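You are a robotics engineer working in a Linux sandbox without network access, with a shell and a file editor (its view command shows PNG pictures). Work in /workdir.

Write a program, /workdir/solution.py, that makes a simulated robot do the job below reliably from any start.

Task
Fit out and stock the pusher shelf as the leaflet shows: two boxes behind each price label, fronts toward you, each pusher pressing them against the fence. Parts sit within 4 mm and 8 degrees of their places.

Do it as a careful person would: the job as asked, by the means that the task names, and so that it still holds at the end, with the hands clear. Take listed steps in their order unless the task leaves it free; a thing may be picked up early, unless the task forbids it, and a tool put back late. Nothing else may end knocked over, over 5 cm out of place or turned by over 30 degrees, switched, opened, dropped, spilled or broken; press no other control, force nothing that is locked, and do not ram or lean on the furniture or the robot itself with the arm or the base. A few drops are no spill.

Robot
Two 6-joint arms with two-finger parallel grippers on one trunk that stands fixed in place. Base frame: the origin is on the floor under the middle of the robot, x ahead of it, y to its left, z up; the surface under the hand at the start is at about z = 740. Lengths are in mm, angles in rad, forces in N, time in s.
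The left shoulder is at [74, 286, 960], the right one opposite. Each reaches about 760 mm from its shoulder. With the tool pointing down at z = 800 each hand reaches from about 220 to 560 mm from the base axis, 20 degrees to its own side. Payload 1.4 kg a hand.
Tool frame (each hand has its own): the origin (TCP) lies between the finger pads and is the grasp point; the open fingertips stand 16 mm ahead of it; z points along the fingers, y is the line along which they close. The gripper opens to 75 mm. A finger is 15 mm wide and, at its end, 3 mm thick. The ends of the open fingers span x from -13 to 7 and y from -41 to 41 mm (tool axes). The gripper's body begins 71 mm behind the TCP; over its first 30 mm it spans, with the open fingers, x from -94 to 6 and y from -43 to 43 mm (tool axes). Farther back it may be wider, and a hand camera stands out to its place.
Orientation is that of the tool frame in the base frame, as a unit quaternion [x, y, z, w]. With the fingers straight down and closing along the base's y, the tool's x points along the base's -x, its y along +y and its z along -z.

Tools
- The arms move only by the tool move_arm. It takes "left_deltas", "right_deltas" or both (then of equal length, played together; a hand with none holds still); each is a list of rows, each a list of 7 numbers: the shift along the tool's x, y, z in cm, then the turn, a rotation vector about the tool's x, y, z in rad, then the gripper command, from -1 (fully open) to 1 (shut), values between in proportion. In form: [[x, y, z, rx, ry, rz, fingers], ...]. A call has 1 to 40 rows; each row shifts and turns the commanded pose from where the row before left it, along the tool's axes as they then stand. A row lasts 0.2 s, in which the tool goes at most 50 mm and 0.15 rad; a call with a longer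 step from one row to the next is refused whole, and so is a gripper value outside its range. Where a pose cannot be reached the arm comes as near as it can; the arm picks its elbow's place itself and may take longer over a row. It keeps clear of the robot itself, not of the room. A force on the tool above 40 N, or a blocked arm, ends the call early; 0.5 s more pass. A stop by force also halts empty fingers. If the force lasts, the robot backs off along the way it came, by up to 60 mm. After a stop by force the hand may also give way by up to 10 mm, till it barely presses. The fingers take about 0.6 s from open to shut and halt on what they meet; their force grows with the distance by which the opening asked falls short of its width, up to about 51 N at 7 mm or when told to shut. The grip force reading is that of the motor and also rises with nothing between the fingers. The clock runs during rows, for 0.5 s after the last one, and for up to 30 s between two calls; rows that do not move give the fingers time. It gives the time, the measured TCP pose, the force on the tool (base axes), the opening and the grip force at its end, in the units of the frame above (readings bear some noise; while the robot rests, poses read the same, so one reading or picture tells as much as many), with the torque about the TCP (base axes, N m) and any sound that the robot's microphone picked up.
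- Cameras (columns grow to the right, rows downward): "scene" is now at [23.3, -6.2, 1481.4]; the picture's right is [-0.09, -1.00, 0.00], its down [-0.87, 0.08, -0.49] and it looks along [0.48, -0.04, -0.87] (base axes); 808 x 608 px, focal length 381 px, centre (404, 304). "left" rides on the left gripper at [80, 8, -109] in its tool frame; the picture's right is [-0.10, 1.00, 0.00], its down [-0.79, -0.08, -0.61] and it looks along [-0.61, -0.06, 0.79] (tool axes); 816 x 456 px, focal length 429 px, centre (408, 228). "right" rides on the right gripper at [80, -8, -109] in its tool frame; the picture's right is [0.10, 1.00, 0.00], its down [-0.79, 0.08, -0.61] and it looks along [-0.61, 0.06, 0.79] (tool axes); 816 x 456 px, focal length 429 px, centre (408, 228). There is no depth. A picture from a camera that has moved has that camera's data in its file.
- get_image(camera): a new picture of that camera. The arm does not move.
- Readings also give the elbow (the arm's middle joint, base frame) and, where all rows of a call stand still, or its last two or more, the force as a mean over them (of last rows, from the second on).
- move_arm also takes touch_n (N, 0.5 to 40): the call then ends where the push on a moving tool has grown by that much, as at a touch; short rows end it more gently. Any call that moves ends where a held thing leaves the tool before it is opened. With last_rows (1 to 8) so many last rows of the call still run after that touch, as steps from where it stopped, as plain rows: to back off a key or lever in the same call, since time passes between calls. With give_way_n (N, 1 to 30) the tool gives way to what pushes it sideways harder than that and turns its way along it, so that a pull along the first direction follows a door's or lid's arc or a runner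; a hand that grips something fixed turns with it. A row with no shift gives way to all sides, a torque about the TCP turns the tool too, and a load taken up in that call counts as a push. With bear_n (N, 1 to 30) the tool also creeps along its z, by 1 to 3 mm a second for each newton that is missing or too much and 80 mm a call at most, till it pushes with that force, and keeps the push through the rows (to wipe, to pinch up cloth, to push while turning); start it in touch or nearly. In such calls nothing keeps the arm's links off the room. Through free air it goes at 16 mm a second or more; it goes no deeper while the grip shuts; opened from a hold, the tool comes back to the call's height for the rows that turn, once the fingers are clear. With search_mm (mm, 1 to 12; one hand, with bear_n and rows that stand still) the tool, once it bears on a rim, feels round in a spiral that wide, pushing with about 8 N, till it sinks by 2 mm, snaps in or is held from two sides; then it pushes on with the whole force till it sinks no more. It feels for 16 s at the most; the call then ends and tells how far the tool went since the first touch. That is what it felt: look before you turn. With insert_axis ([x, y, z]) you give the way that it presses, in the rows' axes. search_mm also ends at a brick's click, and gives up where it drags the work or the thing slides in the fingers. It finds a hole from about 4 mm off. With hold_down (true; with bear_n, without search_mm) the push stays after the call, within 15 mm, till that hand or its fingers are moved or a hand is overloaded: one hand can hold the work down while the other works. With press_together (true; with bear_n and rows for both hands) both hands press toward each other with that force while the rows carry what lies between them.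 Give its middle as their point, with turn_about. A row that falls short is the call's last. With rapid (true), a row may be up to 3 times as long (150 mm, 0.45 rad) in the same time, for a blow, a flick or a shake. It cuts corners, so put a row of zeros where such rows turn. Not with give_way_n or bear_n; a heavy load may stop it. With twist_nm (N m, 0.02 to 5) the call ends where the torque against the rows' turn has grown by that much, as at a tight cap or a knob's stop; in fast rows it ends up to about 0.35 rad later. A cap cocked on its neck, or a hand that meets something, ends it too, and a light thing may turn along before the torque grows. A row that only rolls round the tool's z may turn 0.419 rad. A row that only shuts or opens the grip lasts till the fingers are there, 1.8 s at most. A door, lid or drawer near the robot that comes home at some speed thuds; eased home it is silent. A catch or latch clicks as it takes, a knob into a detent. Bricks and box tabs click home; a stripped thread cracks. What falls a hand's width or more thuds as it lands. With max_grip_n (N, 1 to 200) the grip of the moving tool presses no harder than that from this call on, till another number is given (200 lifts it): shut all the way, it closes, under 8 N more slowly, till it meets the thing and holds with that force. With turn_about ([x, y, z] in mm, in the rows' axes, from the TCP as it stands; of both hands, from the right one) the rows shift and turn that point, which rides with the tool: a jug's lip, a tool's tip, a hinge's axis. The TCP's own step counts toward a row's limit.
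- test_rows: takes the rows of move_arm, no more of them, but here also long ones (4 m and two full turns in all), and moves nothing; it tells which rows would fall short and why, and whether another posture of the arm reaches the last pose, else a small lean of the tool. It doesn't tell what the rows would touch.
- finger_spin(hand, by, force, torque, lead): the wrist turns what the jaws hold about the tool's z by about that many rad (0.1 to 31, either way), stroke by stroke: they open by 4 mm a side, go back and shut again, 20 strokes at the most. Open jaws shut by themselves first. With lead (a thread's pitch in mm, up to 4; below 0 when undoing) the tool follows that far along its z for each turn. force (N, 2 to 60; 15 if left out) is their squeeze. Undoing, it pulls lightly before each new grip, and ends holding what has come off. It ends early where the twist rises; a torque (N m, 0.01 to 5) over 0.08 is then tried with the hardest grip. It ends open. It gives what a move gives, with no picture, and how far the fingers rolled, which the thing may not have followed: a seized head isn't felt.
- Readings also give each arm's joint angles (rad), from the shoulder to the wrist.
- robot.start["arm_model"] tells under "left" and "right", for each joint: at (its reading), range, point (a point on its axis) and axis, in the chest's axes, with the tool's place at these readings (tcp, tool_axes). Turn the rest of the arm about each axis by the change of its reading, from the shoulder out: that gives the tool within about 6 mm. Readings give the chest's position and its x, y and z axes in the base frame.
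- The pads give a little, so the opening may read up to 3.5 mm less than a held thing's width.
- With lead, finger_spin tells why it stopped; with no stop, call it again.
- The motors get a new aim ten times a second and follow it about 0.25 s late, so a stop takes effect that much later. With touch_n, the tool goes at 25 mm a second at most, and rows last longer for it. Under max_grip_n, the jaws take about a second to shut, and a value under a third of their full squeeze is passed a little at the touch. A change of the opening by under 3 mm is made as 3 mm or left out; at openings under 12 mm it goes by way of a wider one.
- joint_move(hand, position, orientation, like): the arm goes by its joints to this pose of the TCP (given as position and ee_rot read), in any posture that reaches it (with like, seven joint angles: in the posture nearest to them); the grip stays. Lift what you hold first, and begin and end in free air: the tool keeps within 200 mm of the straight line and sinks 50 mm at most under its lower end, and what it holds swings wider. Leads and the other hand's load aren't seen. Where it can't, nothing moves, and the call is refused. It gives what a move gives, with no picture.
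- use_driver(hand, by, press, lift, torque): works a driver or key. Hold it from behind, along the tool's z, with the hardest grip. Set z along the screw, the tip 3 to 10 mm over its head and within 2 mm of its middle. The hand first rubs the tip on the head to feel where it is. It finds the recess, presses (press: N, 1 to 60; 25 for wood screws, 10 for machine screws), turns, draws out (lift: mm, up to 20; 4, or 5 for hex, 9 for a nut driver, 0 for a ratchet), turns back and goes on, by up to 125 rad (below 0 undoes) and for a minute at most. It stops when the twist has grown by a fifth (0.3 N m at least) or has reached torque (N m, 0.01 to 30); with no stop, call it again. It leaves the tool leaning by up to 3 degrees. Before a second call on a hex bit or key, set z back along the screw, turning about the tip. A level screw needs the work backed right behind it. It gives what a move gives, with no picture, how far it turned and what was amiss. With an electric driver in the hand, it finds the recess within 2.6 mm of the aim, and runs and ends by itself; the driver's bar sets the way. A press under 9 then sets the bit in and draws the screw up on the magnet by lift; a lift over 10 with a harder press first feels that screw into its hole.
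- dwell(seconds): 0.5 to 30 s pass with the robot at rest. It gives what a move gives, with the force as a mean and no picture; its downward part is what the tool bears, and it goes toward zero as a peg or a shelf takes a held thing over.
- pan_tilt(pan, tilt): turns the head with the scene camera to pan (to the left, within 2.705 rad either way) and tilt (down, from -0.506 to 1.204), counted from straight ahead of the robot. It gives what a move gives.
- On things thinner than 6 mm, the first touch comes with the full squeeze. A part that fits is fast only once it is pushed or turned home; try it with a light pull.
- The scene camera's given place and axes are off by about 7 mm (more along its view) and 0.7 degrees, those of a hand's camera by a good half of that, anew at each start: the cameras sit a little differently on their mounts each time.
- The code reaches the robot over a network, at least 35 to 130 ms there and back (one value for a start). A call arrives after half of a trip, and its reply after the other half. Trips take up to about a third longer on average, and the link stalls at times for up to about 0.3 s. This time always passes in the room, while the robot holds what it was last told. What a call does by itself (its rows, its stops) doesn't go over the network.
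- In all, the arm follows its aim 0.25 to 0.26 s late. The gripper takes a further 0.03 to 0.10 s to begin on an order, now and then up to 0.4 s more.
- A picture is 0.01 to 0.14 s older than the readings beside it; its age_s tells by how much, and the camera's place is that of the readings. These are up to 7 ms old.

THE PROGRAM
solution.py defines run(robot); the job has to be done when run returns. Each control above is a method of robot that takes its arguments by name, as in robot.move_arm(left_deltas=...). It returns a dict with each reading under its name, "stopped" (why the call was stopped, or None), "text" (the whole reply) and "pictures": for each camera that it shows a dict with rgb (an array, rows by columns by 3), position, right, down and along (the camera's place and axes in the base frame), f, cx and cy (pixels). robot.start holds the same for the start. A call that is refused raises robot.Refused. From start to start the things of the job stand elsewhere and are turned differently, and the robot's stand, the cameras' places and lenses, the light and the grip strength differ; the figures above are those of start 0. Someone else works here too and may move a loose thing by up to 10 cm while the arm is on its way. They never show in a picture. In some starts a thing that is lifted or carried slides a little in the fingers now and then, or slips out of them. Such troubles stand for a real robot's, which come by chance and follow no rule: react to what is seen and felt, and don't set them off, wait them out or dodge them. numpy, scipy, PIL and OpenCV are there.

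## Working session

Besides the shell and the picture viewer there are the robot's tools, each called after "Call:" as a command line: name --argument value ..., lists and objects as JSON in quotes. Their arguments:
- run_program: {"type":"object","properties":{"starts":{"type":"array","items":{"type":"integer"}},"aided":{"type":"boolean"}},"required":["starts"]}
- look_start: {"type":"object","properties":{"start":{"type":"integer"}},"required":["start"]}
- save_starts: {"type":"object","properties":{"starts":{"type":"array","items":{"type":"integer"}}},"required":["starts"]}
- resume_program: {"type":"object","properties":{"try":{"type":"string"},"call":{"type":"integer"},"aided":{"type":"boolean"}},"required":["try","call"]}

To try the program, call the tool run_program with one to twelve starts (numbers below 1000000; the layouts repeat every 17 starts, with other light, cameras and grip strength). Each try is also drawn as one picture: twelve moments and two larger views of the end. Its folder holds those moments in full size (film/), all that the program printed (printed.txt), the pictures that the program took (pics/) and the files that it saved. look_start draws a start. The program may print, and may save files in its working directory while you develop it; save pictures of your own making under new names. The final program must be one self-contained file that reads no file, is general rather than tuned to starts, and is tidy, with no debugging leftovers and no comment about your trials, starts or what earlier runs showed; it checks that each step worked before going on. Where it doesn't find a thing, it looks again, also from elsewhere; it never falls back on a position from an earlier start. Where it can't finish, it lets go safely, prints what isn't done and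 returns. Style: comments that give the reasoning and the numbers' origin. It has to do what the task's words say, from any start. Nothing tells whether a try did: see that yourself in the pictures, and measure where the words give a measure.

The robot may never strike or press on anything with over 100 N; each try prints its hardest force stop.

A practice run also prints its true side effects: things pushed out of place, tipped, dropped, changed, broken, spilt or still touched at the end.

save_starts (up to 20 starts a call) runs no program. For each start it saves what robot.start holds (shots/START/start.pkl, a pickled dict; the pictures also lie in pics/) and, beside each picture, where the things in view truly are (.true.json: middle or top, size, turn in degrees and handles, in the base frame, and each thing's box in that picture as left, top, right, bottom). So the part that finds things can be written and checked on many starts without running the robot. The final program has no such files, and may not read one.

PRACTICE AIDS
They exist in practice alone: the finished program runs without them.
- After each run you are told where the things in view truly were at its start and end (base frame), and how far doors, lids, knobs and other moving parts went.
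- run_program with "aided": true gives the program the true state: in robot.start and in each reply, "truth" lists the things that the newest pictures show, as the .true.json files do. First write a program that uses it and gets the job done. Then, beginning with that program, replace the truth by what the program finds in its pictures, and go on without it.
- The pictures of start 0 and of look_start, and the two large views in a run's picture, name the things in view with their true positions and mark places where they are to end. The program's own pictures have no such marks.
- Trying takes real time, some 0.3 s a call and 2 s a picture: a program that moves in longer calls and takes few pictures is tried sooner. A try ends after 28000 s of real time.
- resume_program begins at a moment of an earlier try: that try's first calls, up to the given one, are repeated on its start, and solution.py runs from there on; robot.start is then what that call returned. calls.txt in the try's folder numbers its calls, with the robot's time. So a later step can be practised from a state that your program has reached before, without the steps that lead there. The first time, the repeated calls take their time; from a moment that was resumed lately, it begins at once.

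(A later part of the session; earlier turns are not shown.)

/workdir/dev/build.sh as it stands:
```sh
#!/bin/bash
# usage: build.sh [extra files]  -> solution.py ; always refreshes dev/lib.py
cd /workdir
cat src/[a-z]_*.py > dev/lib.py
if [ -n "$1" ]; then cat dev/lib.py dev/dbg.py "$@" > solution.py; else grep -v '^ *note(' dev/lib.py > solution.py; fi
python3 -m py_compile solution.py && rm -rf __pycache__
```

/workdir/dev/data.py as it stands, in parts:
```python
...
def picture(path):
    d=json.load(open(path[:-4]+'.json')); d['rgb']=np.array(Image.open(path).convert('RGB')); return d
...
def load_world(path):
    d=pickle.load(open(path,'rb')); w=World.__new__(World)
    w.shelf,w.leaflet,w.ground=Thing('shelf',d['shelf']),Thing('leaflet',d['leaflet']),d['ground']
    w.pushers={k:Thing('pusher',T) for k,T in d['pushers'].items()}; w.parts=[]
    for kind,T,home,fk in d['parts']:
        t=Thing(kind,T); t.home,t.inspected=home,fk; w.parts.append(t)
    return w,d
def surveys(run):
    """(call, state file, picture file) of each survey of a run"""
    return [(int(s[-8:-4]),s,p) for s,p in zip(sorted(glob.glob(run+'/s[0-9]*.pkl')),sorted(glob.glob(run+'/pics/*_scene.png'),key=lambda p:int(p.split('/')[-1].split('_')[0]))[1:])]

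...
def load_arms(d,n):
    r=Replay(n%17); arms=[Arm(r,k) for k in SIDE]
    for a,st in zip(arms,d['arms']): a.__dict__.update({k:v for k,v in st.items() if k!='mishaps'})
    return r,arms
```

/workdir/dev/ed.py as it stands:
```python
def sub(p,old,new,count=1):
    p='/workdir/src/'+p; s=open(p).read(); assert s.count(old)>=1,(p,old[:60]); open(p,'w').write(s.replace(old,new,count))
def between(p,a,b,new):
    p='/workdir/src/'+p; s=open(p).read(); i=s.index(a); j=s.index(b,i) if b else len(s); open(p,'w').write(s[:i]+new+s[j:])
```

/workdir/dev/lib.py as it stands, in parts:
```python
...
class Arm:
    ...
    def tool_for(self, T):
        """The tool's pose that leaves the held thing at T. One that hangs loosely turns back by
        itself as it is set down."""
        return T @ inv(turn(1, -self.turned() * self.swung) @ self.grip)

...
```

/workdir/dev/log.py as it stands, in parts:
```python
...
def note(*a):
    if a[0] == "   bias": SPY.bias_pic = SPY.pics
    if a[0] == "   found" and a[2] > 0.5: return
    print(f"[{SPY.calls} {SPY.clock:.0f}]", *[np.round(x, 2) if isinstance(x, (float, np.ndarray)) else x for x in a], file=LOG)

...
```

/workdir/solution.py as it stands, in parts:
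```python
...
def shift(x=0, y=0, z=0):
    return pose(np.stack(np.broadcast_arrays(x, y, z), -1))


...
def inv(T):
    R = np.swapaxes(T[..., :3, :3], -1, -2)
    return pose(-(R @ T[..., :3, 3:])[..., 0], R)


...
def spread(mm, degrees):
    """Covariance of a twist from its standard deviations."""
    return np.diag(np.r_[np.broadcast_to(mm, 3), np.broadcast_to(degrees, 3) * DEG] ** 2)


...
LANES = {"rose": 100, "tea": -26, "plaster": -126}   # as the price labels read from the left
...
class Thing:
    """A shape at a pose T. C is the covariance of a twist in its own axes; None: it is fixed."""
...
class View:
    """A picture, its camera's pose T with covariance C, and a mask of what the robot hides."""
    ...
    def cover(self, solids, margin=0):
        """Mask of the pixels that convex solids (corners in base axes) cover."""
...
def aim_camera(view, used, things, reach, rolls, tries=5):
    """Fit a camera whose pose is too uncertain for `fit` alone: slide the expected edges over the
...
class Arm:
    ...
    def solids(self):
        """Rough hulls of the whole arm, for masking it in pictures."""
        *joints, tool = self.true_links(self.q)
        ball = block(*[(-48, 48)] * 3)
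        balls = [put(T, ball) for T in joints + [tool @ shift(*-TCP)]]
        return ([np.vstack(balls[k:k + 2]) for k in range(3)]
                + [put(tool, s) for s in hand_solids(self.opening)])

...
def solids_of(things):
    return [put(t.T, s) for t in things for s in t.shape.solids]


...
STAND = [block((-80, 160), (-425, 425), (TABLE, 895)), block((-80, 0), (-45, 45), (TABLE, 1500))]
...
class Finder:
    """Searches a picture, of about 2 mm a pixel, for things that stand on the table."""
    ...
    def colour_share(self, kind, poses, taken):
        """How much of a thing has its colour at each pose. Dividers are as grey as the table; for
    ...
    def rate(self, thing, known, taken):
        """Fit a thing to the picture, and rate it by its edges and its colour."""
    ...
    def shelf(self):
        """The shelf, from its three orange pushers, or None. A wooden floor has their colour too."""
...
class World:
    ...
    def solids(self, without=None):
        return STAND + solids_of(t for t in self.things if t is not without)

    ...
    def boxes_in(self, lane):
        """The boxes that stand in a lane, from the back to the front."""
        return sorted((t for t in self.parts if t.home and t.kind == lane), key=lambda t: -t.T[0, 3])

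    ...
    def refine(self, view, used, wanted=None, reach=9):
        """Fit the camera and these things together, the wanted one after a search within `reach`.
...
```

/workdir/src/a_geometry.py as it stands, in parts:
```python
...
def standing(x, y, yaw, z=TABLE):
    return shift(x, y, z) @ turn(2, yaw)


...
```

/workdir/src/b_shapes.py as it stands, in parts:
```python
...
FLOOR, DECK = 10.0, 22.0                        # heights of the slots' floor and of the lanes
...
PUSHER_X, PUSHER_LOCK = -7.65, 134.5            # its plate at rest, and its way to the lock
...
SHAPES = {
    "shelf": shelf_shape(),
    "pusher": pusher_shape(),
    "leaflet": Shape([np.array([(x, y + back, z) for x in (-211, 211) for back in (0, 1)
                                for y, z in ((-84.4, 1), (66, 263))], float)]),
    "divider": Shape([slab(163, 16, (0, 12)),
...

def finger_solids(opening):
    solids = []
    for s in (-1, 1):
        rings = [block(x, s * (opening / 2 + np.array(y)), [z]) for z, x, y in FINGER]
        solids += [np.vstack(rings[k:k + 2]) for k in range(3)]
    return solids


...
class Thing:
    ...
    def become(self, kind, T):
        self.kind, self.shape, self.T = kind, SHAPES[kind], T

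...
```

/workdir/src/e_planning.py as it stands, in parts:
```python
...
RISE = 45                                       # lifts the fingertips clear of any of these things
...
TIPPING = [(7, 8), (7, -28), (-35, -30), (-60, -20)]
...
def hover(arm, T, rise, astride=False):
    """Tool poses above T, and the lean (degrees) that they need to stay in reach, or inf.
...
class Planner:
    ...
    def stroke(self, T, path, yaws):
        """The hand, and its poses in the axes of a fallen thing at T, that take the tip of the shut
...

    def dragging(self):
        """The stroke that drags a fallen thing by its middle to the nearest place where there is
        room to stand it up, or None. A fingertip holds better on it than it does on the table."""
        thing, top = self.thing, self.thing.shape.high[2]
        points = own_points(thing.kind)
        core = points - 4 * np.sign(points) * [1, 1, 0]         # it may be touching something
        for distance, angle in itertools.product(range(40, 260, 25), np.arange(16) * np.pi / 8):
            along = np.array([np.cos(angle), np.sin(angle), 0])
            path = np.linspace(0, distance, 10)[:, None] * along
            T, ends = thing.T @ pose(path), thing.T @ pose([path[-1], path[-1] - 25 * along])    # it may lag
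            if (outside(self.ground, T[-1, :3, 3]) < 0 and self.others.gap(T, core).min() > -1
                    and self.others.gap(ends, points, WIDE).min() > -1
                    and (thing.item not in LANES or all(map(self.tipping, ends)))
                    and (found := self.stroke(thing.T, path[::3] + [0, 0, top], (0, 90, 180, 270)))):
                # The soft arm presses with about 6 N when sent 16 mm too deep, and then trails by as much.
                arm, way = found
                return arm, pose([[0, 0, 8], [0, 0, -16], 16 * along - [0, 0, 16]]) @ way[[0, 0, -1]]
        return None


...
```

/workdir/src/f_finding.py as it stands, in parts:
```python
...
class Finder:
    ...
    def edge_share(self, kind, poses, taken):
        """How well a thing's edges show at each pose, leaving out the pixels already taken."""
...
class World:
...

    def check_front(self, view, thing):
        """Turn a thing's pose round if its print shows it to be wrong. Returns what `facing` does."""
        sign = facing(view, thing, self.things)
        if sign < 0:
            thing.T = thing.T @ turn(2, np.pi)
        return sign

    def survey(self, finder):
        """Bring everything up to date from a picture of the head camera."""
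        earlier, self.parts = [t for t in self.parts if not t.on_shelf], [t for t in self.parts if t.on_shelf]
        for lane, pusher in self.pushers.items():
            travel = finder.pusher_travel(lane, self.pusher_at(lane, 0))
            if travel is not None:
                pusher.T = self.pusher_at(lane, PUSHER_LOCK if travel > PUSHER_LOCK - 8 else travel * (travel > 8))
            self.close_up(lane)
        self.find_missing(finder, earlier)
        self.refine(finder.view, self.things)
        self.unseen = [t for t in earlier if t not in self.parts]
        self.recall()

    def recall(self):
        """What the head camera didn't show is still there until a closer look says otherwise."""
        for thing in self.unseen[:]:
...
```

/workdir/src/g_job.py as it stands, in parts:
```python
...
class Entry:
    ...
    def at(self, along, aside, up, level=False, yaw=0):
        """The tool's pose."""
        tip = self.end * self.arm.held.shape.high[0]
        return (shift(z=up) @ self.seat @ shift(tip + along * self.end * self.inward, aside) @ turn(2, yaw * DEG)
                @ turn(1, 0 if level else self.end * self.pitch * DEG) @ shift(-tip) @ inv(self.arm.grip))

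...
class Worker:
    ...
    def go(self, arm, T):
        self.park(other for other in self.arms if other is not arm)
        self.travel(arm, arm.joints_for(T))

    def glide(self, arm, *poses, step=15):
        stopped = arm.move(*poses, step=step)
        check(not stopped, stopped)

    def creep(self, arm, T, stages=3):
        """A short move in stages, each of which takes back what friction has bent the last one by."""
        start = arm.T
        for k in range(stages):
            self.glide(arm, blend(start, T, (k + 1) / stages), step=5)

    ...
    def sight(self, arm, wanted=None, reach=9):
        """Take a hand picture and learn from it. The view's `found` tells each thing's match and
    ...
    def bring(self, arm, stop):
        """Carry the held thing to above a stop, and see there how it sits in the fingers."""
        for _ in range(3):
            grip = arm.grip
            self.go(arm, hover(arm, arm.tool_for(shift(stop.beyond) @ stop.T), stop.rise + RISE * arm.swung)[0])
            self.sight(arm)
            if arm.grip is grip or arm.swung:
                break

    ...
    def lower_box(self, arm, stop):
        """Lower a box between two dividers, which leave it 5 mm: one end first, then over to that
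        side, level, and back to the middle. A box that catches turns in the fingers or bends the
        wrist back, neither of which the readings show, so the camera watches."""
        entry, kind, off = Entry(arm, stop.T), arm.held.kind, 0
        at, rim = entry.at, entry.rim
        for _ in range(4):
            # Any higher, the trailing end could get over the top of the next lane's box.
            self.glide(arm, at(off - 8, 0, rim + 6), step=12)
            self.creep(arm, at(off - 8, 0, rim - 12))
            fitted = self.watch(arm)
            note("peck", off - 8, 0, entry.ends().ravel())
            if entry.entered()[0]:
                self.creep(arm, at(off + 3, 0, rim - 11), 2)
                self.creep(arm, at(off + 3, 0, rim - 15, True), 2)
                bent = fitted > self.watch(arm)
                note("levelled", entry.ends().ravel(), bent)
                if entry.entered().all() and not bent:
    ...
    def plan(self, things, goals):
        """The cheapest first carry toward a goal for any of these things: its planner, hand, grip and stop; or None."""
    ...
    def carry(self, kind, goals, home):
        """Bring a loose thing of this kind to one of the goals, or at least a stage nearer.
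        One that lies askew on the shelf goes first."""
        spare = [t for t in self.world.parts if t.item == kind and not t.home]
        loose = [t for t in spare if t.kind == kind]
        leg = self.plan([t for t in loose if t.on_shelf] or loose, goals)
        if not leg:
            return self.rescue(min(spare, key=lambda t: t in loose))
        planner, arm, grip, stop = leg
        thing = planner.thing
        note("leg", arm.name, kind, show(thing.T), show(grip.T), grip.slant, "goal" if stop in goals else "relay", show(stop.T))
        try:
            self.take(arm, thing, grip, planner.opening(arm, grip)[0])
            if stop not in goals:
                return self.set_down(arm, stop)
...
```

```bash
cd /workdir && for a in "046_start171 472" "042_start137 472" "042_start133 662" "043_start137 472" "042_start130 625" "043_start130 625" "043_start141 752"; do set -- $a; [ -f runs/$1/log.txt ] && grep -q "^\[$2 .*bias" runs/$1/log.txt && { echo == $1; grep "^\[$2 .*bias" -B5 -A8 runs/$1/log.txt | cut -c1-200; sed -n "$2,$(($2+10))p" runs/$1/calls.txt | tr '\n' ';'; echo; }; done
```

```text
== 046_start171
[456 756] leg left tea [465.2 366.3 740.   -0.    0.  -79.6] [  0.   0.  66. 180.  10. 180.] 0 goal [506.3  74.9 762.   -0.    0.  -90.2]
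[460 766]   look l sh0.54/344 di0.72/129 di0.72/57 fe0.62/144 st0.86/70 ro0.49/92 ro0.44/109 te0.40/63 te0.73/85 corr [-0.09  0.2  -0.22 -0.02  0.1   0.04] true-est [ 0.9 -0.   0. ] dyaw -0.1 tilt 0 (
[462 769]    RESTING 1.1
[464 770]   look l sh0.56/188 di0.73/111 di0.69/35 fe0.55/72 st0.86/37 ro0.55/135 ro0.41/150 te0.57/18 te0.65/128 corr [ 0.05 -0.18 -0.01 -0.02  0.04 -0.01] true-est [0.7 0.2 0. ] dyaw -0.2 tilt 0 (es
[469 775]    at grip [ 0.11  0.61 -0.05 -0.09 -0.07  0.2 ] 0.52
[472 778]    bias opening 41.8
[475 787]    RESTING 2.9
[478 790]    RESTING 0.8
[480 790]    slide [-0.03  0.08  0.01] 0.09 0.89
[480 790]   look l sh0.77/123 pu0.43/158 pu0.62/74 di0.73/153 di0.81/58 corr [ 0.07 -0.85  0.42  0.16 -0.11  0.01] true-est [ 0.1 -0.5  0.6] dyaw -0.7 tilt 4 (est 4) w=41.8
[485 796]    slide [-0.02  0.05  0.02] 0.07 0.88
[485 796]   look l sh0.81/61 pu0.54/105 pu0.50/64 di0.75/139 di0.66/42 st0.83/16 corr [-0.24  0.32  0.15  0.02 -0.06  0.04] true-est [ 0.1 -0.7  0.4] dyaw 0.0 tilt 8 (est 8) w=41.8
[485 796] peck -8 0 [-8.59  0.31 42.45 -7.32  0.21 59.69]
[490 801]    slide [-0.01  0.06  0.02] 0.08 0.88
472 778.5 s get_image;473 780.2 s move_arm;474 785.9 s move_arm;475 786.7 s move_arm;476 787.6 s move_arm;477 788.6 s move_arm;478 789.5 s move_arm;479 790.3 s move_arm;480 790.5 s get_image;481 792.3 s move_arm;482 793.6 s move_arm;
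== 042_start137
[455 729] leg left tea [464.7 363.7 740.    0.    0.  -79.3] [  0.   0.  66. 180.  10. 180.] 0 goal [508.2  73.2 762.   -0.   -0.  -89.8]
[459 740]   look l sh0.52/359 di0.70/122 di0.63/71 fe0.55/154 st0.80/78 ro0.49/100 ro0.39/117 te0.57/36 te0.75/92 corr [ 0.4  -0.46 -0.75 -0.01  0.03  0.01] true-est [0.7 0.2 0. ] dyaw -0.2 tilt 0 (es
[461 742]    RESTING 1.1
[463 743]   look l sh0.50/198 di0.73/112 di0.66/49 fe0.39/109 st0.86/47 ro0.52/131 ro0.41/148 te0.59/17 te0.67/118 corr [-0.12 -0.09 -0.16 -0.06  0.04 -0.  ] true-est [0.7 0.3 0. ] dyaw -0.4 tilt 0 (e
[469 749]    at grip [ 0.42  0.25 -0.68 -0.29  0.03 -0.13] 0.52
[472 753]    bias opening 41.8
[475 761]    RESTING 4.7
[478 763]    RESTING 1.7
[480 764]    slide [-0.04  0.   -0.03] 0.07 0.92
[480 764]   look l sh0.71/125 pu0.36/156 pu0.51/74 di0.70/159 di0.74/50 corr [ 0.25 -0.9  -0.22  0.13 -0.02  0.04] true-est [-0.6  0.8 -0.4] dyaw 0.1 tilt 3 (est 4) w=41.8
[485 769]    slide [-0.01  0.01  0.02] 0.03 0.92
[485 769]   look l sh0.75/63 pu0.54/101 pu0.52/68 di0.71/137 di0.79/35 corr [-0.11  0.28 -0.08  0.03 -0.04  0.05] true-est [-0.5  1.2  0.9] dyaw 0.0 tilt 8 (est 8) w=41.8
[485 769] peck -8 0 [-8.08  1.29 42.13 -6.86  1.27 59.07]
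[490 775]    slide [-0.01 -0.02 -0.01] 0.04 0.92
472 752.7 s get_image;473 754.2 s move_arm;474 759.9 s move_arm;475 760.8 s move_arm;476 761.6 s move_arm;477 762.6 s move_arm;478 763.4 s move_arm;479 764.3 s move_arm;480 764.4 s get_image;481 766.2 s move_arm;482 767.3 s move_arm;
== 042_start133
[646 1013] leg left tea [509.4 421.2 740.    0.   -0.   23. ] [  0.   0.  66. 180.  20. 180.] 0 goal [537.4  77.6 762.    0.   -0.  -89.4]
[650 1019]   look l sh0.44/84 di0.59/106 te0.59/78 pl0.53/164 corr [-0.24 -0.72 -0.38  0.15 -0.11  0.03] true-est [ 0.9 -2.1  0. ] dyaw 0.2 tilt 0 (est 0) w=68.4
[652 1022]    RESTING 0.9
[654 1022]   look l sh0.44/135 di0.47/97 te0.59/122 pl0.49/164 corr [ 0.6  -0.78 -0.32  0.02 -0.04  0.06] true-est [-0.1 -2.4  0. ] dyaw 0.2 tilt 0 (est 0) w=68.4
[659 1028]    at grip [-2.18 -0.17 -1.13 -0.03 -0.13 -0.17] 1.13
[662 1032]    bias opening 41.8
[665 1043]    RESTING 3.5
[669 1046]    slide [ 0.11  0.1  -1.72] 2.67 0.84
[669 1046]   look l sh0.47/57 pu0.47/84 pu0.59/67 di0.58/61 di0.64/27 te0.84/43 corr [ 1.36  1.42 -0.83 -0.11  0.18 -0.16] true-est [ 0.5 -0.7  1.2] dyaw 0.8 tilt 2 (est 2) w=41.8
[674 1052]    slide [ 0.12  0.1  -1.7 ] 0.05 0.83
[674 1052]   look l sh0.43/51 pu0.50/92 pu0.46/41 di0.56/42 te0.59/64 pl0.73/17 corr [ 1.    0.1  -0.24 -0.05  0.1  -0.1 ] true-est [ 1.3 -1.3  0.3] dyaw -0.1 tilt 0 (est 0) w=41.8
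[679 1058]    slide [ 0.1   0.02 -1.76] 0.12 0.82
[679 1058]   look l pu0.49/103 pu0.43/44 di0.61/45 te0.63/96 corr [-0.31 -0.09  0.01 -0.02 -0.02  0.02] true-est [ 3.2 -0.5 -0.6] dyaw -0.1 tilt 8 (est 8) w=41.8
[679 1058] peck -8 0 [-7.74 -2.35 39.58 -6.67 -2.22 55.42]
662 1031.8 s get_image;663 1033.3 s move_arm;664 1042.5 s move_arm;665 1043.2 s move_arm;666 1044.0 s move_arm;667 1045.5 s move_arm;668 1046.4 s move_arm;669 1046.5 s get_image;670 1049.1 s move_arm;671 1049.9 s move_arm;672 1050.9 s move_arm;
== 042_start130
[609 949] STEP front rose box
[609 949] leg left rose [556.8 325.7 740.    0.    0.  -95.3] [  0.   0.  66. 180.   0. 180.] 0 goal [521.6 156.9 762.    0.    0.  -90. ]
[613 957]   look l sh0.38/204 di0.54/140 di0.63/48 fe0.42/113 st0.56/57 ro0.71/91 ro0.38/176 te0.34/138 corr [-1.86  0.27 -0.04 -0.17 -0.13 -0.02] true-est [ 1.  -0.6  0. ] dyaw -0.2 tilt 0 (est 0) w=
[616 961]   look l sh0.34/123 di0.61/126 fe0.42/69 st0.55/29 ro0.63/121 ro0.39/143 te0.42/154 corr [-0.6  -0.13 -0.31 -0.1  -0.06 -0.03] true-est [ 1.1 -0.3  0. ] dyaw -0.3 tilt 0 (est 0) w=67.9
[622 968]    at grip [ 0.16 -0.59  1.69  0.09  0.1   0.19] 0.42
[625 970]    bias opening 41.9
[630 980]    RESTING 2.7
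[632 980]    slide [-0.04  0.03 -0.05] 0.13 0.95
[632 980]   look l sh0.58/147 pu0.43/157 pu0.38/129 di0.57/159 di0.66/16 corr [-0.53 -0.13  0.13  0.06  0.05  0.07] true-est [-0.9 -0.9 -1.2] dyaw 0.3 tilt 4 (est 4) w=41.9
[637 986]    slide [-0.05  0.04 -0.05] 0.14 0.94
[637 986]   look l sh0.63/115 pu0.44/150 pu0.48/111 di0.59/150 corr [ 0.26 -0.02  0.01  0.07  0.07  0.02] true-est [-1.  -1.5 -0.8] dyaw -0.0 tilt 8 (est 8) w=41.9
[637 986] peck -8 0 [-7.1  -1.27 40.19 -5.99 -1.24 56.37]
[642 993]    slide [-0.    0.02  0.01] 0.03 0.95
[642 993]   look l sh0.56/116 pu0.40/171 pu0.51/96 di0.61/136 corr [ 0.3   0.23 -0.08  0.01  0.03 -0.02] true-est [-1.8 -0.3 -0.8] dyaw -0.1 tilt 0 (est 0) w=41.9
625 970.6 s get_image;626 972.1 s move_arm;627 976.8 s move_arm;628 977.6 s move_arm;629 978.7 s move_arm;630 979.5 s move_arm;631 980.2 s move_arm;632 980.3 s get_image;633 983.2 s move_arm;634 984.1 s move_arm;635 985.1 s move_arm;
== 043_start141
[737 1158] STEP back plaster box
[737 1158] leg right plaster [349.3 -67.6 740.    0.    0.  135.1] [  0.   0.  74. 180. -30. 180.] 0 goal [584.3 -76.4 762.    0.   -0.  -90.1]
[741 1168]   look r sh0.64/217 di0.42/19 fe0.65/214 st0.75/134 te0.74/39 pl0.78/73 corr [-0.55  0.2   0.19 -0.03 -0.15  0.1 ] true-est [ 2.  -1.7 -0. ] dyaw -0.5 tilt 0 (est 0) w=65.8
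[744 1171]   look r sh0.50/155 fe0.56/134 st0.75/162 pl0.73/94 corr [-0.25  0.08  0.17  0.   -0.06  0.04] true-est [ 1.9 -1.3 -0. ] dyaw -0.5 tilt 0 (est 0) w=65.8
[749 1176]    at grip [-0.06  0.56 -0.56 -0.11 -0.04 -0.18] 0.78
[752 1180]    bias opening 38.8
[756 1198]    RESTING 3.0
[760 1202]    slide [-0.02 -0.02 -0.1 ] 0.17 0.89
[760 1202]   look r sh0.66/112 pu0.45/104 pu0.63/107 di0.49/88 di0.60/33 st0.88/46 te0.60/84 pl0.73/72 te0.81/35 corr [-1.83 -1.11  0.35  0.07 -0.28  0.1 ] true-est [2.1 0.4 1.6] dyaw 0.2 tilt 2 (est 
[765 1206]    slide [-0.06  0.08  0.02] 0.11 0.89
[765 1206]   look r sh0.57/82 pu0.50/141 pu0.69/60 di0.73/68 fe0.66/18 st0.86/49 te0.69/72 pl0.84/107 te0.88/40 corr [ 0.33 -0.44  0.23  0.02  0.08 -0.08] true-est [-0.7  0.5  1.3] dyaw -0.3 tilt 13 (
[765 1206] peck -8 0 [-8.59 -0.2  42.3  -6.91 -0.54 57.1 ]
[770 1212]    slide [ 0.04 -0.01  0.08] 0.14 0.9
[770 1212]   look r sh0.62/98 pu0.43/104 pu0.64/73 di0.65/116 st0.83/45 te0.55/103 pl0.65/115 te0.54/53 corr [-0.13 -0.06 -0.16 -0.01 -0.03  0.02] true-est [1.6 0.4 1.7] dyaw -0.0 tilt 1 (est 0) w=38.
752 1179.7 s get_image;753 1181.4 s move_arm;754 1192.9 s move_arm;755 1197.6 s move_arm;756 1198.4 s move_arm;757 1199.2 s move_arm;758 1200.7 s move_arm;759 1201.5 s move_arm;760 1201.6 s get_image;761 1203.7 s move_arm;762 1204.5 s move_arm;
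```

```bash
cd /workdir && cp bak/solution_r061.py solution.py && cat dev/seated4.py && cat > dev/lying.py <<'E'
exec(open('/workdir/dev/data.py').read())
def test(w,arms,pic,tag,T=None):
    v=View(pic); v.hidden=v.cover(STAND[:1]+[s for a in arms for s in a.solids()],3)
    for t in w.things: t.inspected=True
    v.C=spread(8,0.8); aim_camera(v,w.things,w.things,12,[0]); w.refine(v,[t for t in w.things if t.kind not in LANES]); w.refine(v,[t for t in w.things if t.kind not in LANES])
    f=Finder(v)
    for lane in LANES:
        boxes=w.boxes_in(lane)
        if len(boxes)!=1: continue
        box=boxes[0]; known=[t for t in w.things if t is not box]
        taken=v.hidden|v.cover(solids_of(t for t in known if t.kind in LANES),1)
        out=[]
        for kind,T in [(lane,box.T)]+[("fallen "+lane,box.T@shift(y=box.shape.high[1]+box.shape.high[2]/2+d)) for d in (-8,0,8,16)]:
            t=Thing(kind,T); r=f.rate(t,known,taken); out.append(f"{r:.2f}({(inv(w.shelf.T)@t.T)[0,3]:.0f},c{f.colour_share(kind,t.T[None],taken)[0]:.1f})")
        print(tag,lane,*out,flush=True)
if sys.argv[1]=='f':
    call,s,p=surveys('/workdir/runs/065_start223')[-2]; w,d=load_world(s); r,arms=load_arms(d,223)
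    for n in (636,685,740,880,1501):
        w,d=load_world(s); test(w,arms,picture(f'/workdir/runs/061_start223/pics/{n}_scene.png'),n)
else:
    for run in sorted(glob.glob(sys.argv[1])):
        for call,s,p in surveys(run):
            w,d=load_world(s)
            if sum(len(w.boxes_in(l))==1 for l in LANES)==3:
                r,arms=load_arms(d,int(run.split('start')[1])); test(w,arms,picture(p),f"{run[-8:]} {call}"); break
E
dev/build.sh; cp bak/solution_r061.py solution.py; export OMP_NUM_THREADS=1; python3 dev/lying.py f > /tmp/l1.txt 2>&1 & python3 dev/lying.py 'runs/04[26]_*' > /tmp/l2.txt 2>&1; wait; cat /tmp/l1.txt /tmp/l2.txt
```

```text
# ---- for a resumed try: the dividers are already in
_winit = World.__init__
def winit(self, finder):
    _winit(self, finder)
    for k, y in enumerate(POCKET_YS):
        t = Thing("divider", seat_goals(self.shelf, "divider", y)[0].T); t.home = f"divider {k + 1}"; self.parts.append(t)
World.__init__ = winit
_run1 = run
def run(robot):
    robot.start["pictures"] = {n: robot.get_image(camera=n)["pictures"][n] for n in SIDE}
    _run1(robot)
636 rose 0.63(9,c1.0) 0.17(59,c0.5) 0.22(71,c0.6) 0.22(76,c0.5) 0.10(83,c0.1)
636 tea 0.63(7,c1.0) 0.25(57,c0.5) 0.26(71,c0.5) 0.00(79,c0.0) 0.00(82,c0.0)
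636 plaster 0.62(7,c1.0) 0.35(65,c0.5) 0.29(72,c0.5) 0.41(82,c0.5) 0.00(89,c0.0)
685 rose 0.44(4,c0.9) 0.58(57,c0.9) 0.47(71,c1.0) 0.34(78,c0.6) 0.35(85,c0.6)
685 tea 0.62(7,c1.0) 0.20(62,c0.5) 0.27(71,c0.5) 0.00(79,c0.0) 0.00(83,c0.0)
685 plaster 0.63(6,c1.0) 0.35(65,c0.5) 0.32(71,c0.5) 0.41(82,c0.5) 0.00(89,c0.0)
740 rose 0.46(4,c0.9) 0.62(57,c0.9) 0.43(71,c1.0) 0.35(76,c0.6) 0.35(85,c0.6)
740 tea 0.66(7,c1.0) 0.32(59,c1.0) 0.41(72,c1.0) 0.36(75,c1.0) 0.36(92,c0.5)
740 plaster 0.63(6,c1.0) 0.34(65,c0.5) 0.33(71,c0.5) 0.41(82,c0.5) 0.00(89,c0.0)
880 rose 0.45(4,c0.9) 0.62(58,c1.0) 0.45(71,c1.0) 0.32(77,c0.5) 0.28(85,c0.4)
880 tea 0.67(7,c1.0) 0.33(60,c1.0) 0.44(72,c1.0) 0.36(74,c1.0) 0.35(92,c0.5)
880 plaster 0.64(6,c1.0) 0.49(64,c1.0) 0.51(74,c1.0) 0.45(82,c0.9) 0.38(88,c0.9)
1501 rose 0.35(6,c0.8) 0.60(64,c1.0) 0.60(65,c1.0) 0.45(78,c1.0) 0.33(84,c0.5)
1501 tea 0.68(6,c1.0) 0.33(59,c1.0) 0.42(72,c1.0) 0.35(75,c1.0) 0.36(92,c0.5)
1501 plaster 0.64(6,c1.0) 0.47(64,c1.0) 0.51(74,c1.0) 0.56(82,c1.0) 0.44(88,c0.9)
start126 669 rose 0.68(6,c1.0) 0.36(57,c0.5) 0.26(70,c0.5) 0.30(77,c0.5) 0.00(87,c0.0)
start126 669 tea 0.69(26,c1.0) 0.35(78,c0.5) 0.25(88,c0.5) 0.22(96,c0.5) 0.20(104,c0.3)
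start126 669 plaster 0.59(5,c1.0) 0.16(61,c0.4) 0.16(68,c0.4) 0.18(76,c0.4) 0.22(85,c0.4)
start127 630 rose 0.63(6,c1.0) 0.18(58,c0.5) 0.25(68,c0.6) 0.27(74,c0.6) 0.07(81,c0.1)
start127 630 tea 0.67(6,c1.0) 0.31(57,c0.5) 0.32(69,c0.5) 0.17(76,c0.1) 0.00(81,c0.0)
start127 630 plaster 0.60(7,c1.0) 0.16(64,c0.4) 0.17(72,c0.4) 0.25(81,c0.4) 0.11(89,c0.1)
start128 635 rose 0.65(8,c1.0) 0.18(59,c0.5) 0.32(71,c0.5) 0.32(79,c0.5) 0.10(83,c0.1)
start128 635 tea 0.68(7,c1.0) 0.27(58,c0.5) 0.25(70,c0.5) 0.22(77,c0.4) 0.00(82,c0.0)
start128 635 plaster 0.66(5,c1.0) 0.21(64,c0.4) 0.21(71,c0.4) 0.30(79,c0.4) 0.00(86,c0.0)
start129 605 rose 0.63(10,c1.0) 0.29(61,c0.5) 0.20(76,c0.5) 0.26(81,c0.5) 0.30(90,c0.5)
start129 605 tea 0.62(7,c1.0) 0.15(61,c0.5) 0.19(72,c0.5) 0.22(78,c0.4) 0.00(87,c0.0)
start129 605 plaster 0.61(5,c1.0) 0.16(61,c0.4) 0.11(68,c0.4) 0.13(76,c0.4) 0.22(87,c0.4)
start130 655 rose 0.61(7,c1.0) 0.19(60,c0.5) 0.19(68,c0.6) 0.22(78,c0.5) 0.24(86,c0.3)
start130 655 tea 0.64(9,c1.0) 0.24(60,c0.5) 0.17(70,c0.5) 0.21(78,c0.5) 0.11(88,c0.1)
start130 655 plaster 0.67(6,c1.0) 0.31(64,c0.5) 0.37(69,c0.5) 0.30(79,c0.5) 0.32(88,c0.5)
start131 604 rose 0.60(7,c1.0) 0.32(58,c0.5) 0.41(70,c0.6) 0.42(74,c0.6) 0.14(82,c0.1)
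start131 604 tea 0.58(6,c1.0) 0.19(58,c0.5) 0.22(69,c0.5) 0.25(74,c0.5) 0.00(81,c0.0)
start131 604 plaster 0.58(7,c1.0) 0.20(67,c0.4) 0.17(75,c0.4) 0.24(83,c0.4) 0.17(90,c0.1)
start132 553 rose 0.67(5,c1.0) 0.31(64,c0.5) 0.28(65,c0.5) 0.21(75,c0.4) 0.00(87,c0.0)
start132 553 tea 0.69(7,c1.0) 0.35(65,c0.5) 0.36(67,c0.5) 0.00(78,c0.0) 0.00(90,c0.0)
start132 553 plaster 0.66(8,c1.0) 0.16(65,c0.4) 0.12(74,c0.4) 0.15(80,c0.4) 0.09(86,c0.1)
start133 609 rose 0.63(7,c1.0) 0.06(61,c0.4) 0.18(73,c0.4) 0.23(78,c0.5) 0.08(84,c0.1)
start133 609 tea 0.71(8,c1.0) 0.29(60,c0.5) 0.28(73,c0.5) 0.35(79,c0.5) 0.00(85,c0.0)
start133 609 plaster 0.65(4,c1.0) 0.28(61,c0.5) 0.31(70,c0.5) 0.28(79,c0.5) 0.29(88,c0.3)
start134 652 rose 0.61(8,c1.0) 0.17(63,c0.5) 0.27(72,c0.6) 0.05(77,c0.2) 0.07(82,c0.1)
start134 652 tea 0.64(8,c1.0) 0.23(57,c0.5) 0.23(71,c0.5) 0.09(81,c0.1) 0.00(83,c0.0)
start134 652 plaster 0.69(5,c1.0) 0.29(62,c0.5) 0.25(71,c0.5) 0.37(79,c0.5) 0.00(86,c0.0)
start135 636 rose 0.65(7,c1.0) 0.26(61,c0.6) 0.27(69,c0.6) 0.32(77,c0.6) 0.35(85,c0.5)
start135 636 tea 0.65(7,c1.0) 0.28(58,c0.5) 0.20(68,c0.5) 0.28(77,c0.5) 0.13(87,c0.1)
start135 636 plaster 0.65(5,c1.0) 0.17(62,c0.4) 0.16(72,c0.4) 0.21(78,c0.4) 0.24(87,c0.4)
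start136 547 rose 0.71(5,c1.0) 0.24(56,c0.5) 0.29(71,c0.6) 0.32(78,c0.6) 0.16(82,c0.1)
start136 547 tea 0.68(7,c1.0) 0.24(60,c0.5) 0.21(73,c0.5) 0.25(79,c0.4) 0.00(84,c0.0)
start136 547 plaster 0.61(6,c1.0) 0.15(63,c0.4) 0.12(71,c0.4) 0.07(79,c0.4) 0.12(86,c0.4)
start137 625 rose 0.62(7,c1.0) 0.23(56,c0.4) 0.14(69,c0.6) 0.19(77,c0.4) 0.22(87,c0.3)
start137 625 tea 0.70(8,c1.0) 0.27(58,c0.5) 0.26(74,c0.5) 0.25(77,c0.5) 0.13(87,c0.1)
start137 625 plaster 0.67(8,c1.0) 0.33(64,c0.5) 0.26(73,c0.5) 0.27(79,c0.5) 0.29(91,c0.5)
start166 524 rose 0.68(9,c1.0) 0.16(62,c0.5) 0.27(70,c0.6) 0.24(80,c0.4) 0.00(86,c0.0)
start166 524 tea 0.45(7,c1.0) 0.16(62,c0.4) 0.22(68,c0.4) 0.07(79,c0.1) 0.00(89,c0.0)
start166 524 plaster 0.59(4,c1.0) 0.25(60,c0.4) 0.20(71,c0.4) 0.22(76,c0.4) 0.08(84,c0.1)
start167 653 rose 0.61(7,c1.0) 0.12(60,c0.4) 0.19(73,c0.4) 0.24(79,c0.4) 0.10(84,c0.1)
start167 653 tea 0.68(6,c1.0) 0.27(59,c0.5) 0.29(72,c0.5) 0.32(77,c0.5) 0.00(83,c0.0)
start167 653 plaster 0.61(4,c1.0) 0.29(61,c0.5) 0.30(69,c0.5) 0.26(78,c0.5) 0.33(84,c0.5)
start168 666 rose 0.58(7,c1.0) 0.17(59,c0.5) 0.29(71,c0.6) 0.25(79,c0.4) 0.08(83,c0.1)
start168 666 tea 0.68(9,c1.0) 0.18(61,c0.5) 0.26(71,c0.5) 0.18(79,c0.3) 0.00(84,c0.0)
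start168 666 plaster 0.65(6,c1.0) 0.21(66,c0.4) 0.22(73,c0.4) 0.29(80,c0.4) 0.15(87,c0.1)
start169 668 rose 0.63(9,c1.0) 0.27(62,c0.5) 0.26(76,c0.6) 0.28(80,c0.6) 0.26(89,c0.3)
start169 668 tea 0.69(6,c1.0) 0.28(56,c0.5) 0.18(70,c0.5) 0.20(76,c0.5) 0.00(86,c0.0)
start169 668 plaster 0.61(7,c1.0) 0.22(66,c0.4) 0.21(69,c0.4) 0.17(82,c0.4) 0.21(90,c0.4)
start170 554 rose 0.70(6,c1.0) 0.18(60,c0.6) 0.22(72,c0.6) 0.22(78,c0.5) 0.12(82,c0.1)
start170 554 tea 0.64(10,c1.0) 0.30(63,c0.5) 0.33(76,c0.5) 0.34(78,c0.5) 0.00(89,c0.0)
start170 554 plaster 0.61(4,c1.0) 0.09(64,c0.4) 0.18(69,c0.4) 0.15(78,c0.4) 0.25(85,c0.4)
start171 630 rose 0.65(6,c1.0) 0.16(56,c0.4) 0.16(66,c0.6) 0.18(76,c0.4) 0.26(85,c0.4)
start171 630 tea 0.70(6,c1.0) 0.28(57,c0.5) 0.23(67,c0.5) 0.28(76,c0.5) 0.00(85,c0.0)
start171 630 plaster 0.69(6,c1.0) 0.32(64,c0.5) 0.32(69,c0.5) 0.28(78,c0.5) 0.34(88,c0.5)
start172 599 rose 0.64(7,c1.0) 0.16(58,c0.5) 0.30(70,c0.6) 0.09(78,c0.1) 0.07(85,c0.1)
start172 599 tea 0.64(6,c1.0) 0.24(57,c0.5) 0.24(69,c0.5) 0.08(78,c0.1) 0.00(85,c0.0)
start172 599 plaster 0.65(6,c1.0) 0.31(64,c0.5) 0.28(72,c0.5) 0.27(80,c0.4) 0.13(86,c0.1)
start173 692 rose 0.66(6,c1.0) 0.20(59,c0.5) 0.27(71,c0.6) 0.38(77,c0.6) 0.00(82,c0.0)
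start173 692 tea 0.68(13,c1.0) 0.33(65,c0.5) 0.34(78,c0.5) 0.34(83,c0.5) 0.00(91,c0.0)
start173 692 plaster 0.65(6,c1.0) 0.16(63,c0.4) 0.19(71,c0.4) 0.17(79,c0.4) 0.22(88,c0.3)
start174 561 rose 0.63(8,c1.0) 0.37(56,c0.5) 0.34(72,c0.6) 0.35(76,c0.5) 0.33(85,c0.4)
start174 561 tea 0.72(8,c1.0) 0.17(60,c0.5) 0.19(73,c0.5) 0.20(75,c0.5) 0.00(86,c0.0)
start174 561 plaster 0.65(7,c1.0) 0.13(63,c0.4) 0.15(73,c0.4) 0.14(80,c0.4) 0.26(87,c0.4)
start175 604 rose 0.68(8,c1.0) 0.13(62,c0.5) 0.16(72,c0.5) 0.28(79,c0.6) 0.26(88,c0.3)
start175 604 tea 0.67(8,c1.0) 0.31(59,c0.5) 0.20(71,c0.5) 0.22(79,c0.5) 0.11(88,c0.1)
start175 604 plaster 0.62(5,c1.0) 0.34(62,c0.5) 0.27(69,c0.5) 0.22(76,c0.4) 0.28(86,c0.4)
start176 542 rose 0.72(6,c1.0) 0.22(60,c0.6) 0.27(71,c0.6) 0.35(79,c0.6) 0.35(81,c0.6)
start176 542 tea 0.63(9,c1.0) 0.24(64,c0.5) 0.27(74,c0.5) 0.30(77,c0.5) 0.00(86,c0.0)
start176 542 plaster 0.65(6,c1.0) 0.19(63,c0.4) 0.21(72,c0.4) 0.19(80,c0.4) 0.21(89,c0.2)
start181 649 rose 0.60(9,c1.0) 0.09(63,c0.6) 0.14(72,c0.5) 0.22(79,c0.6) 0.17(87,c0.2)
start181 649 tea 0.64(8,c1.0) 0.18(62,c0.5) 0.18(72,c0.5) 0.21(77,c0.5) 0.13(88,c0.1)
start181 649 plaster 0.67(7,c1.0) 0.32(63,c0.5) 0.31(70,c0.5) 0.26(80,c0.5) 0.28(88,c0.5)
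```

```bash
cd /workdir && python3 - <<'E'
exec(open('dev/ed.py').read())
# --- staged descent
sub('g_job.py','''            grip = arm.grip
            self.go(arm, hover(arm, arm.tool_for(shift(stop.beyond) @ stop.T), stop.rise + RISE * arm.swung)[0])
            self.sight(arm)
''','''            grip, T = arm.grip, arm.tool_for(shift(stop.beyond) @ stop.T)
            # Friction in the wrist can leave it 20 mm off, so a box waits above the others in the shelf.
            high, lean = hover(arm, T, stop.rise + RISE)
            waits = arm.swung or (stop.ends is not None and np.isfinite(lean))
            self.go(arm, high if waits else hover(arm, T, stop.rise)[0])
            self.sight(arm)
''')
sub('g_job.py','''            self.glide(arm, at(off - 8, 0, rim + 6), step=12)
''','''            self.creep(arm, at(off - 8, 0, rim + 6))
''')
# --- a box on its back in its lane
sub('b_shapes.py','''def finger_solids(opening):''','''def lying_in(lane):
    """The pose in the shelf of a box that lies on its back, with its lid against the locked pusher."""
    x = PUSHER_X + PUSHER_LOCK + SHAPES["pusher"].low[0] - SHAPES[lane].high[2] / 2
    return standing(x, LANES[lane], -np.pi / 2, DECK)


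def finger_solids(opening):''')
sub('f_finding.py','''    def check_front(self, view, thing):''','''    def check_upright(self, finder, box):
        """A box that is alone in its lane has room to be knocked on its back. It then rates about 0.6
        as lying there; a standing one rates up to 0.42."""
        others, kind = [t for t in self.things if t is not box], "fallen " + box.kind
        taken = finder.view.hidden | finder.view.cover(solids_of(t for t in others if t.item in LANES), 1)
        poses = self.shelf.T @ lying_in(box.kind) @ shift(y=-np.arange(36))
        flat = Thing(kind, poses[finder.edge_share(kind, poses, taken).argmax()])
        lying, upright = (finder.rate(t, others, taken) for t in (flat, Thing(box.kind, box.T)))
        note("   upright", box.kind, upright, lying, (inv(self.shelf.T) @ flat.T)[0, 3])
        if lying > max(upright, 0.48):
            box.become(kind, flat.T)
            box.home, box.inspected = None, True

    def check_front(self, view, thing):''')
sub('f_finding.py','''        self.refine(finder.view, self.things)
        self.unseen''','''        self.refine(finder.view, self.things)
        for lane in LANES:
            boxes = [t for t in self.parts if t.on_shelf and t.kind == lane]
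            if len(boxes) == 1:
                self.check_upright(finder, *boxes)
        self.unseen''')
sub('e_planning.py','''    def dragging(self):''','''    def raising(self, back):
        """The stroke for a box that lies in its lane, or None. Only from the pose `back` has it room
        to tip, so it is dragged there first; the fence then cuts the way outward short."""
        edge = self.thing.shape.corners.min(0) * [0, 1, 0] + self.thing.shape.high * [0, 0, 1]
        gap = (inv(self.thing.T) @ back)[1, 3]
        path = [(25 - gap, 8), (25 - gap, -16), (45, -16), (25, 8), *TIPPING[:3], (-46, -20)]
        return self.stroke(self.thing.T, edge + [(0, gap + inward, up) for inward, up in path], [0])

    def dragging(self):''')
sub('g_job.py','''        loose = [t for t in spare if t.kind == kind]
        leg = self.plan([t for t in loose if t.on_shelf] or loose, goals)
''','''        spare = [t for t in spare if t.on_shelf] or spare
        loose = [t for t in spare if t.kind == kind]
        leg = self.plan(loose, goals)
''')
E
grep -n "def standing" -A8 src/a_geometry.py; grep -n "def rescue" -A28 src/g_job.py
```

```text
85:def standing(x, y, yaw, z=TABLE):
86-    return shift(x, y, z) @ turn(2, yaw)
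87-
88-
89-def yaw_of(T):
90-    return np.arctan2(T[..., 1, 0], T[..., 0, 0])
91-
92-
93-DOWN = turn(1, np.pi)                           # fingers down, closing along y
453:    def rescue(self, thing):
454-        """Bring a thing that has been dropped back on its foot, or first to where there is room to
455-        take it. The next look round shows how it has ended up."""
456-        fallen = thing.kind != thing.item
457-        check(fallen or thing.item == "strip", f"no {thing.item} is within reach")
458-        planner = Planner(self.arms, thing, self.world.solids(without=thing), self.world.ground)
459-        goals, thing.inspected = meetings(), False
460-        if fallen and thing.kind in PINCHES and (leg := planner.first_leg(goals, np.inf)):
461-            _, arm, grip, stop = leg
462-            note("leg", arm.name, thing.kind, show(thing.T), show(grip.T), "goal" if stop in goals else "relay", show(stop.T))
463-            self.take(arm, thing, grip, planner.opening(arm, grip)[0])
464-            return self.hand_over(arm, stop) if stop in goals else self.set_down(arm, stop)
465-        plan = thing.item in LANES and planner.tipping(thing.T) or planner.dragging()
466-        check(plan, f"no room to stand the {thing.item} up")
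467-        arm, way = plan
468-        note("stroke", arm.name, show(thing.T), show(way[0]), way[-1][:3, 3] - way[0][:3, 3])
469-        arm.open_to(0)
470-        self.go(arm, hover(arm, thing.T @ way[0], RISE)[0])
471-        check(self.sight(arm, thing).found[thing][0] > MATCHED, f"the {thing.item} is not where it was")
472-        self.glide(arm, thing.T @ way[0])
473-        arm.settle(thing.T @ way[0])
474-        self.glide(arm, *thing.T @ way[1:], step=4)
475-        arm.relax()
476-        self.glide(arm, hover(arm, arm.T, RISE)[0])
477-
478-    def shove(self, lane, distance, overrun):
479-        """Move a pusher by this distance with shut fingers."""
480-        world, pusher = self.world, self.world.pushers[lane]
481-        fixed = Relief(STAND + solids_of(t for t in world.things if t is not pusher and t not in world.boxes_in(lane)))
```

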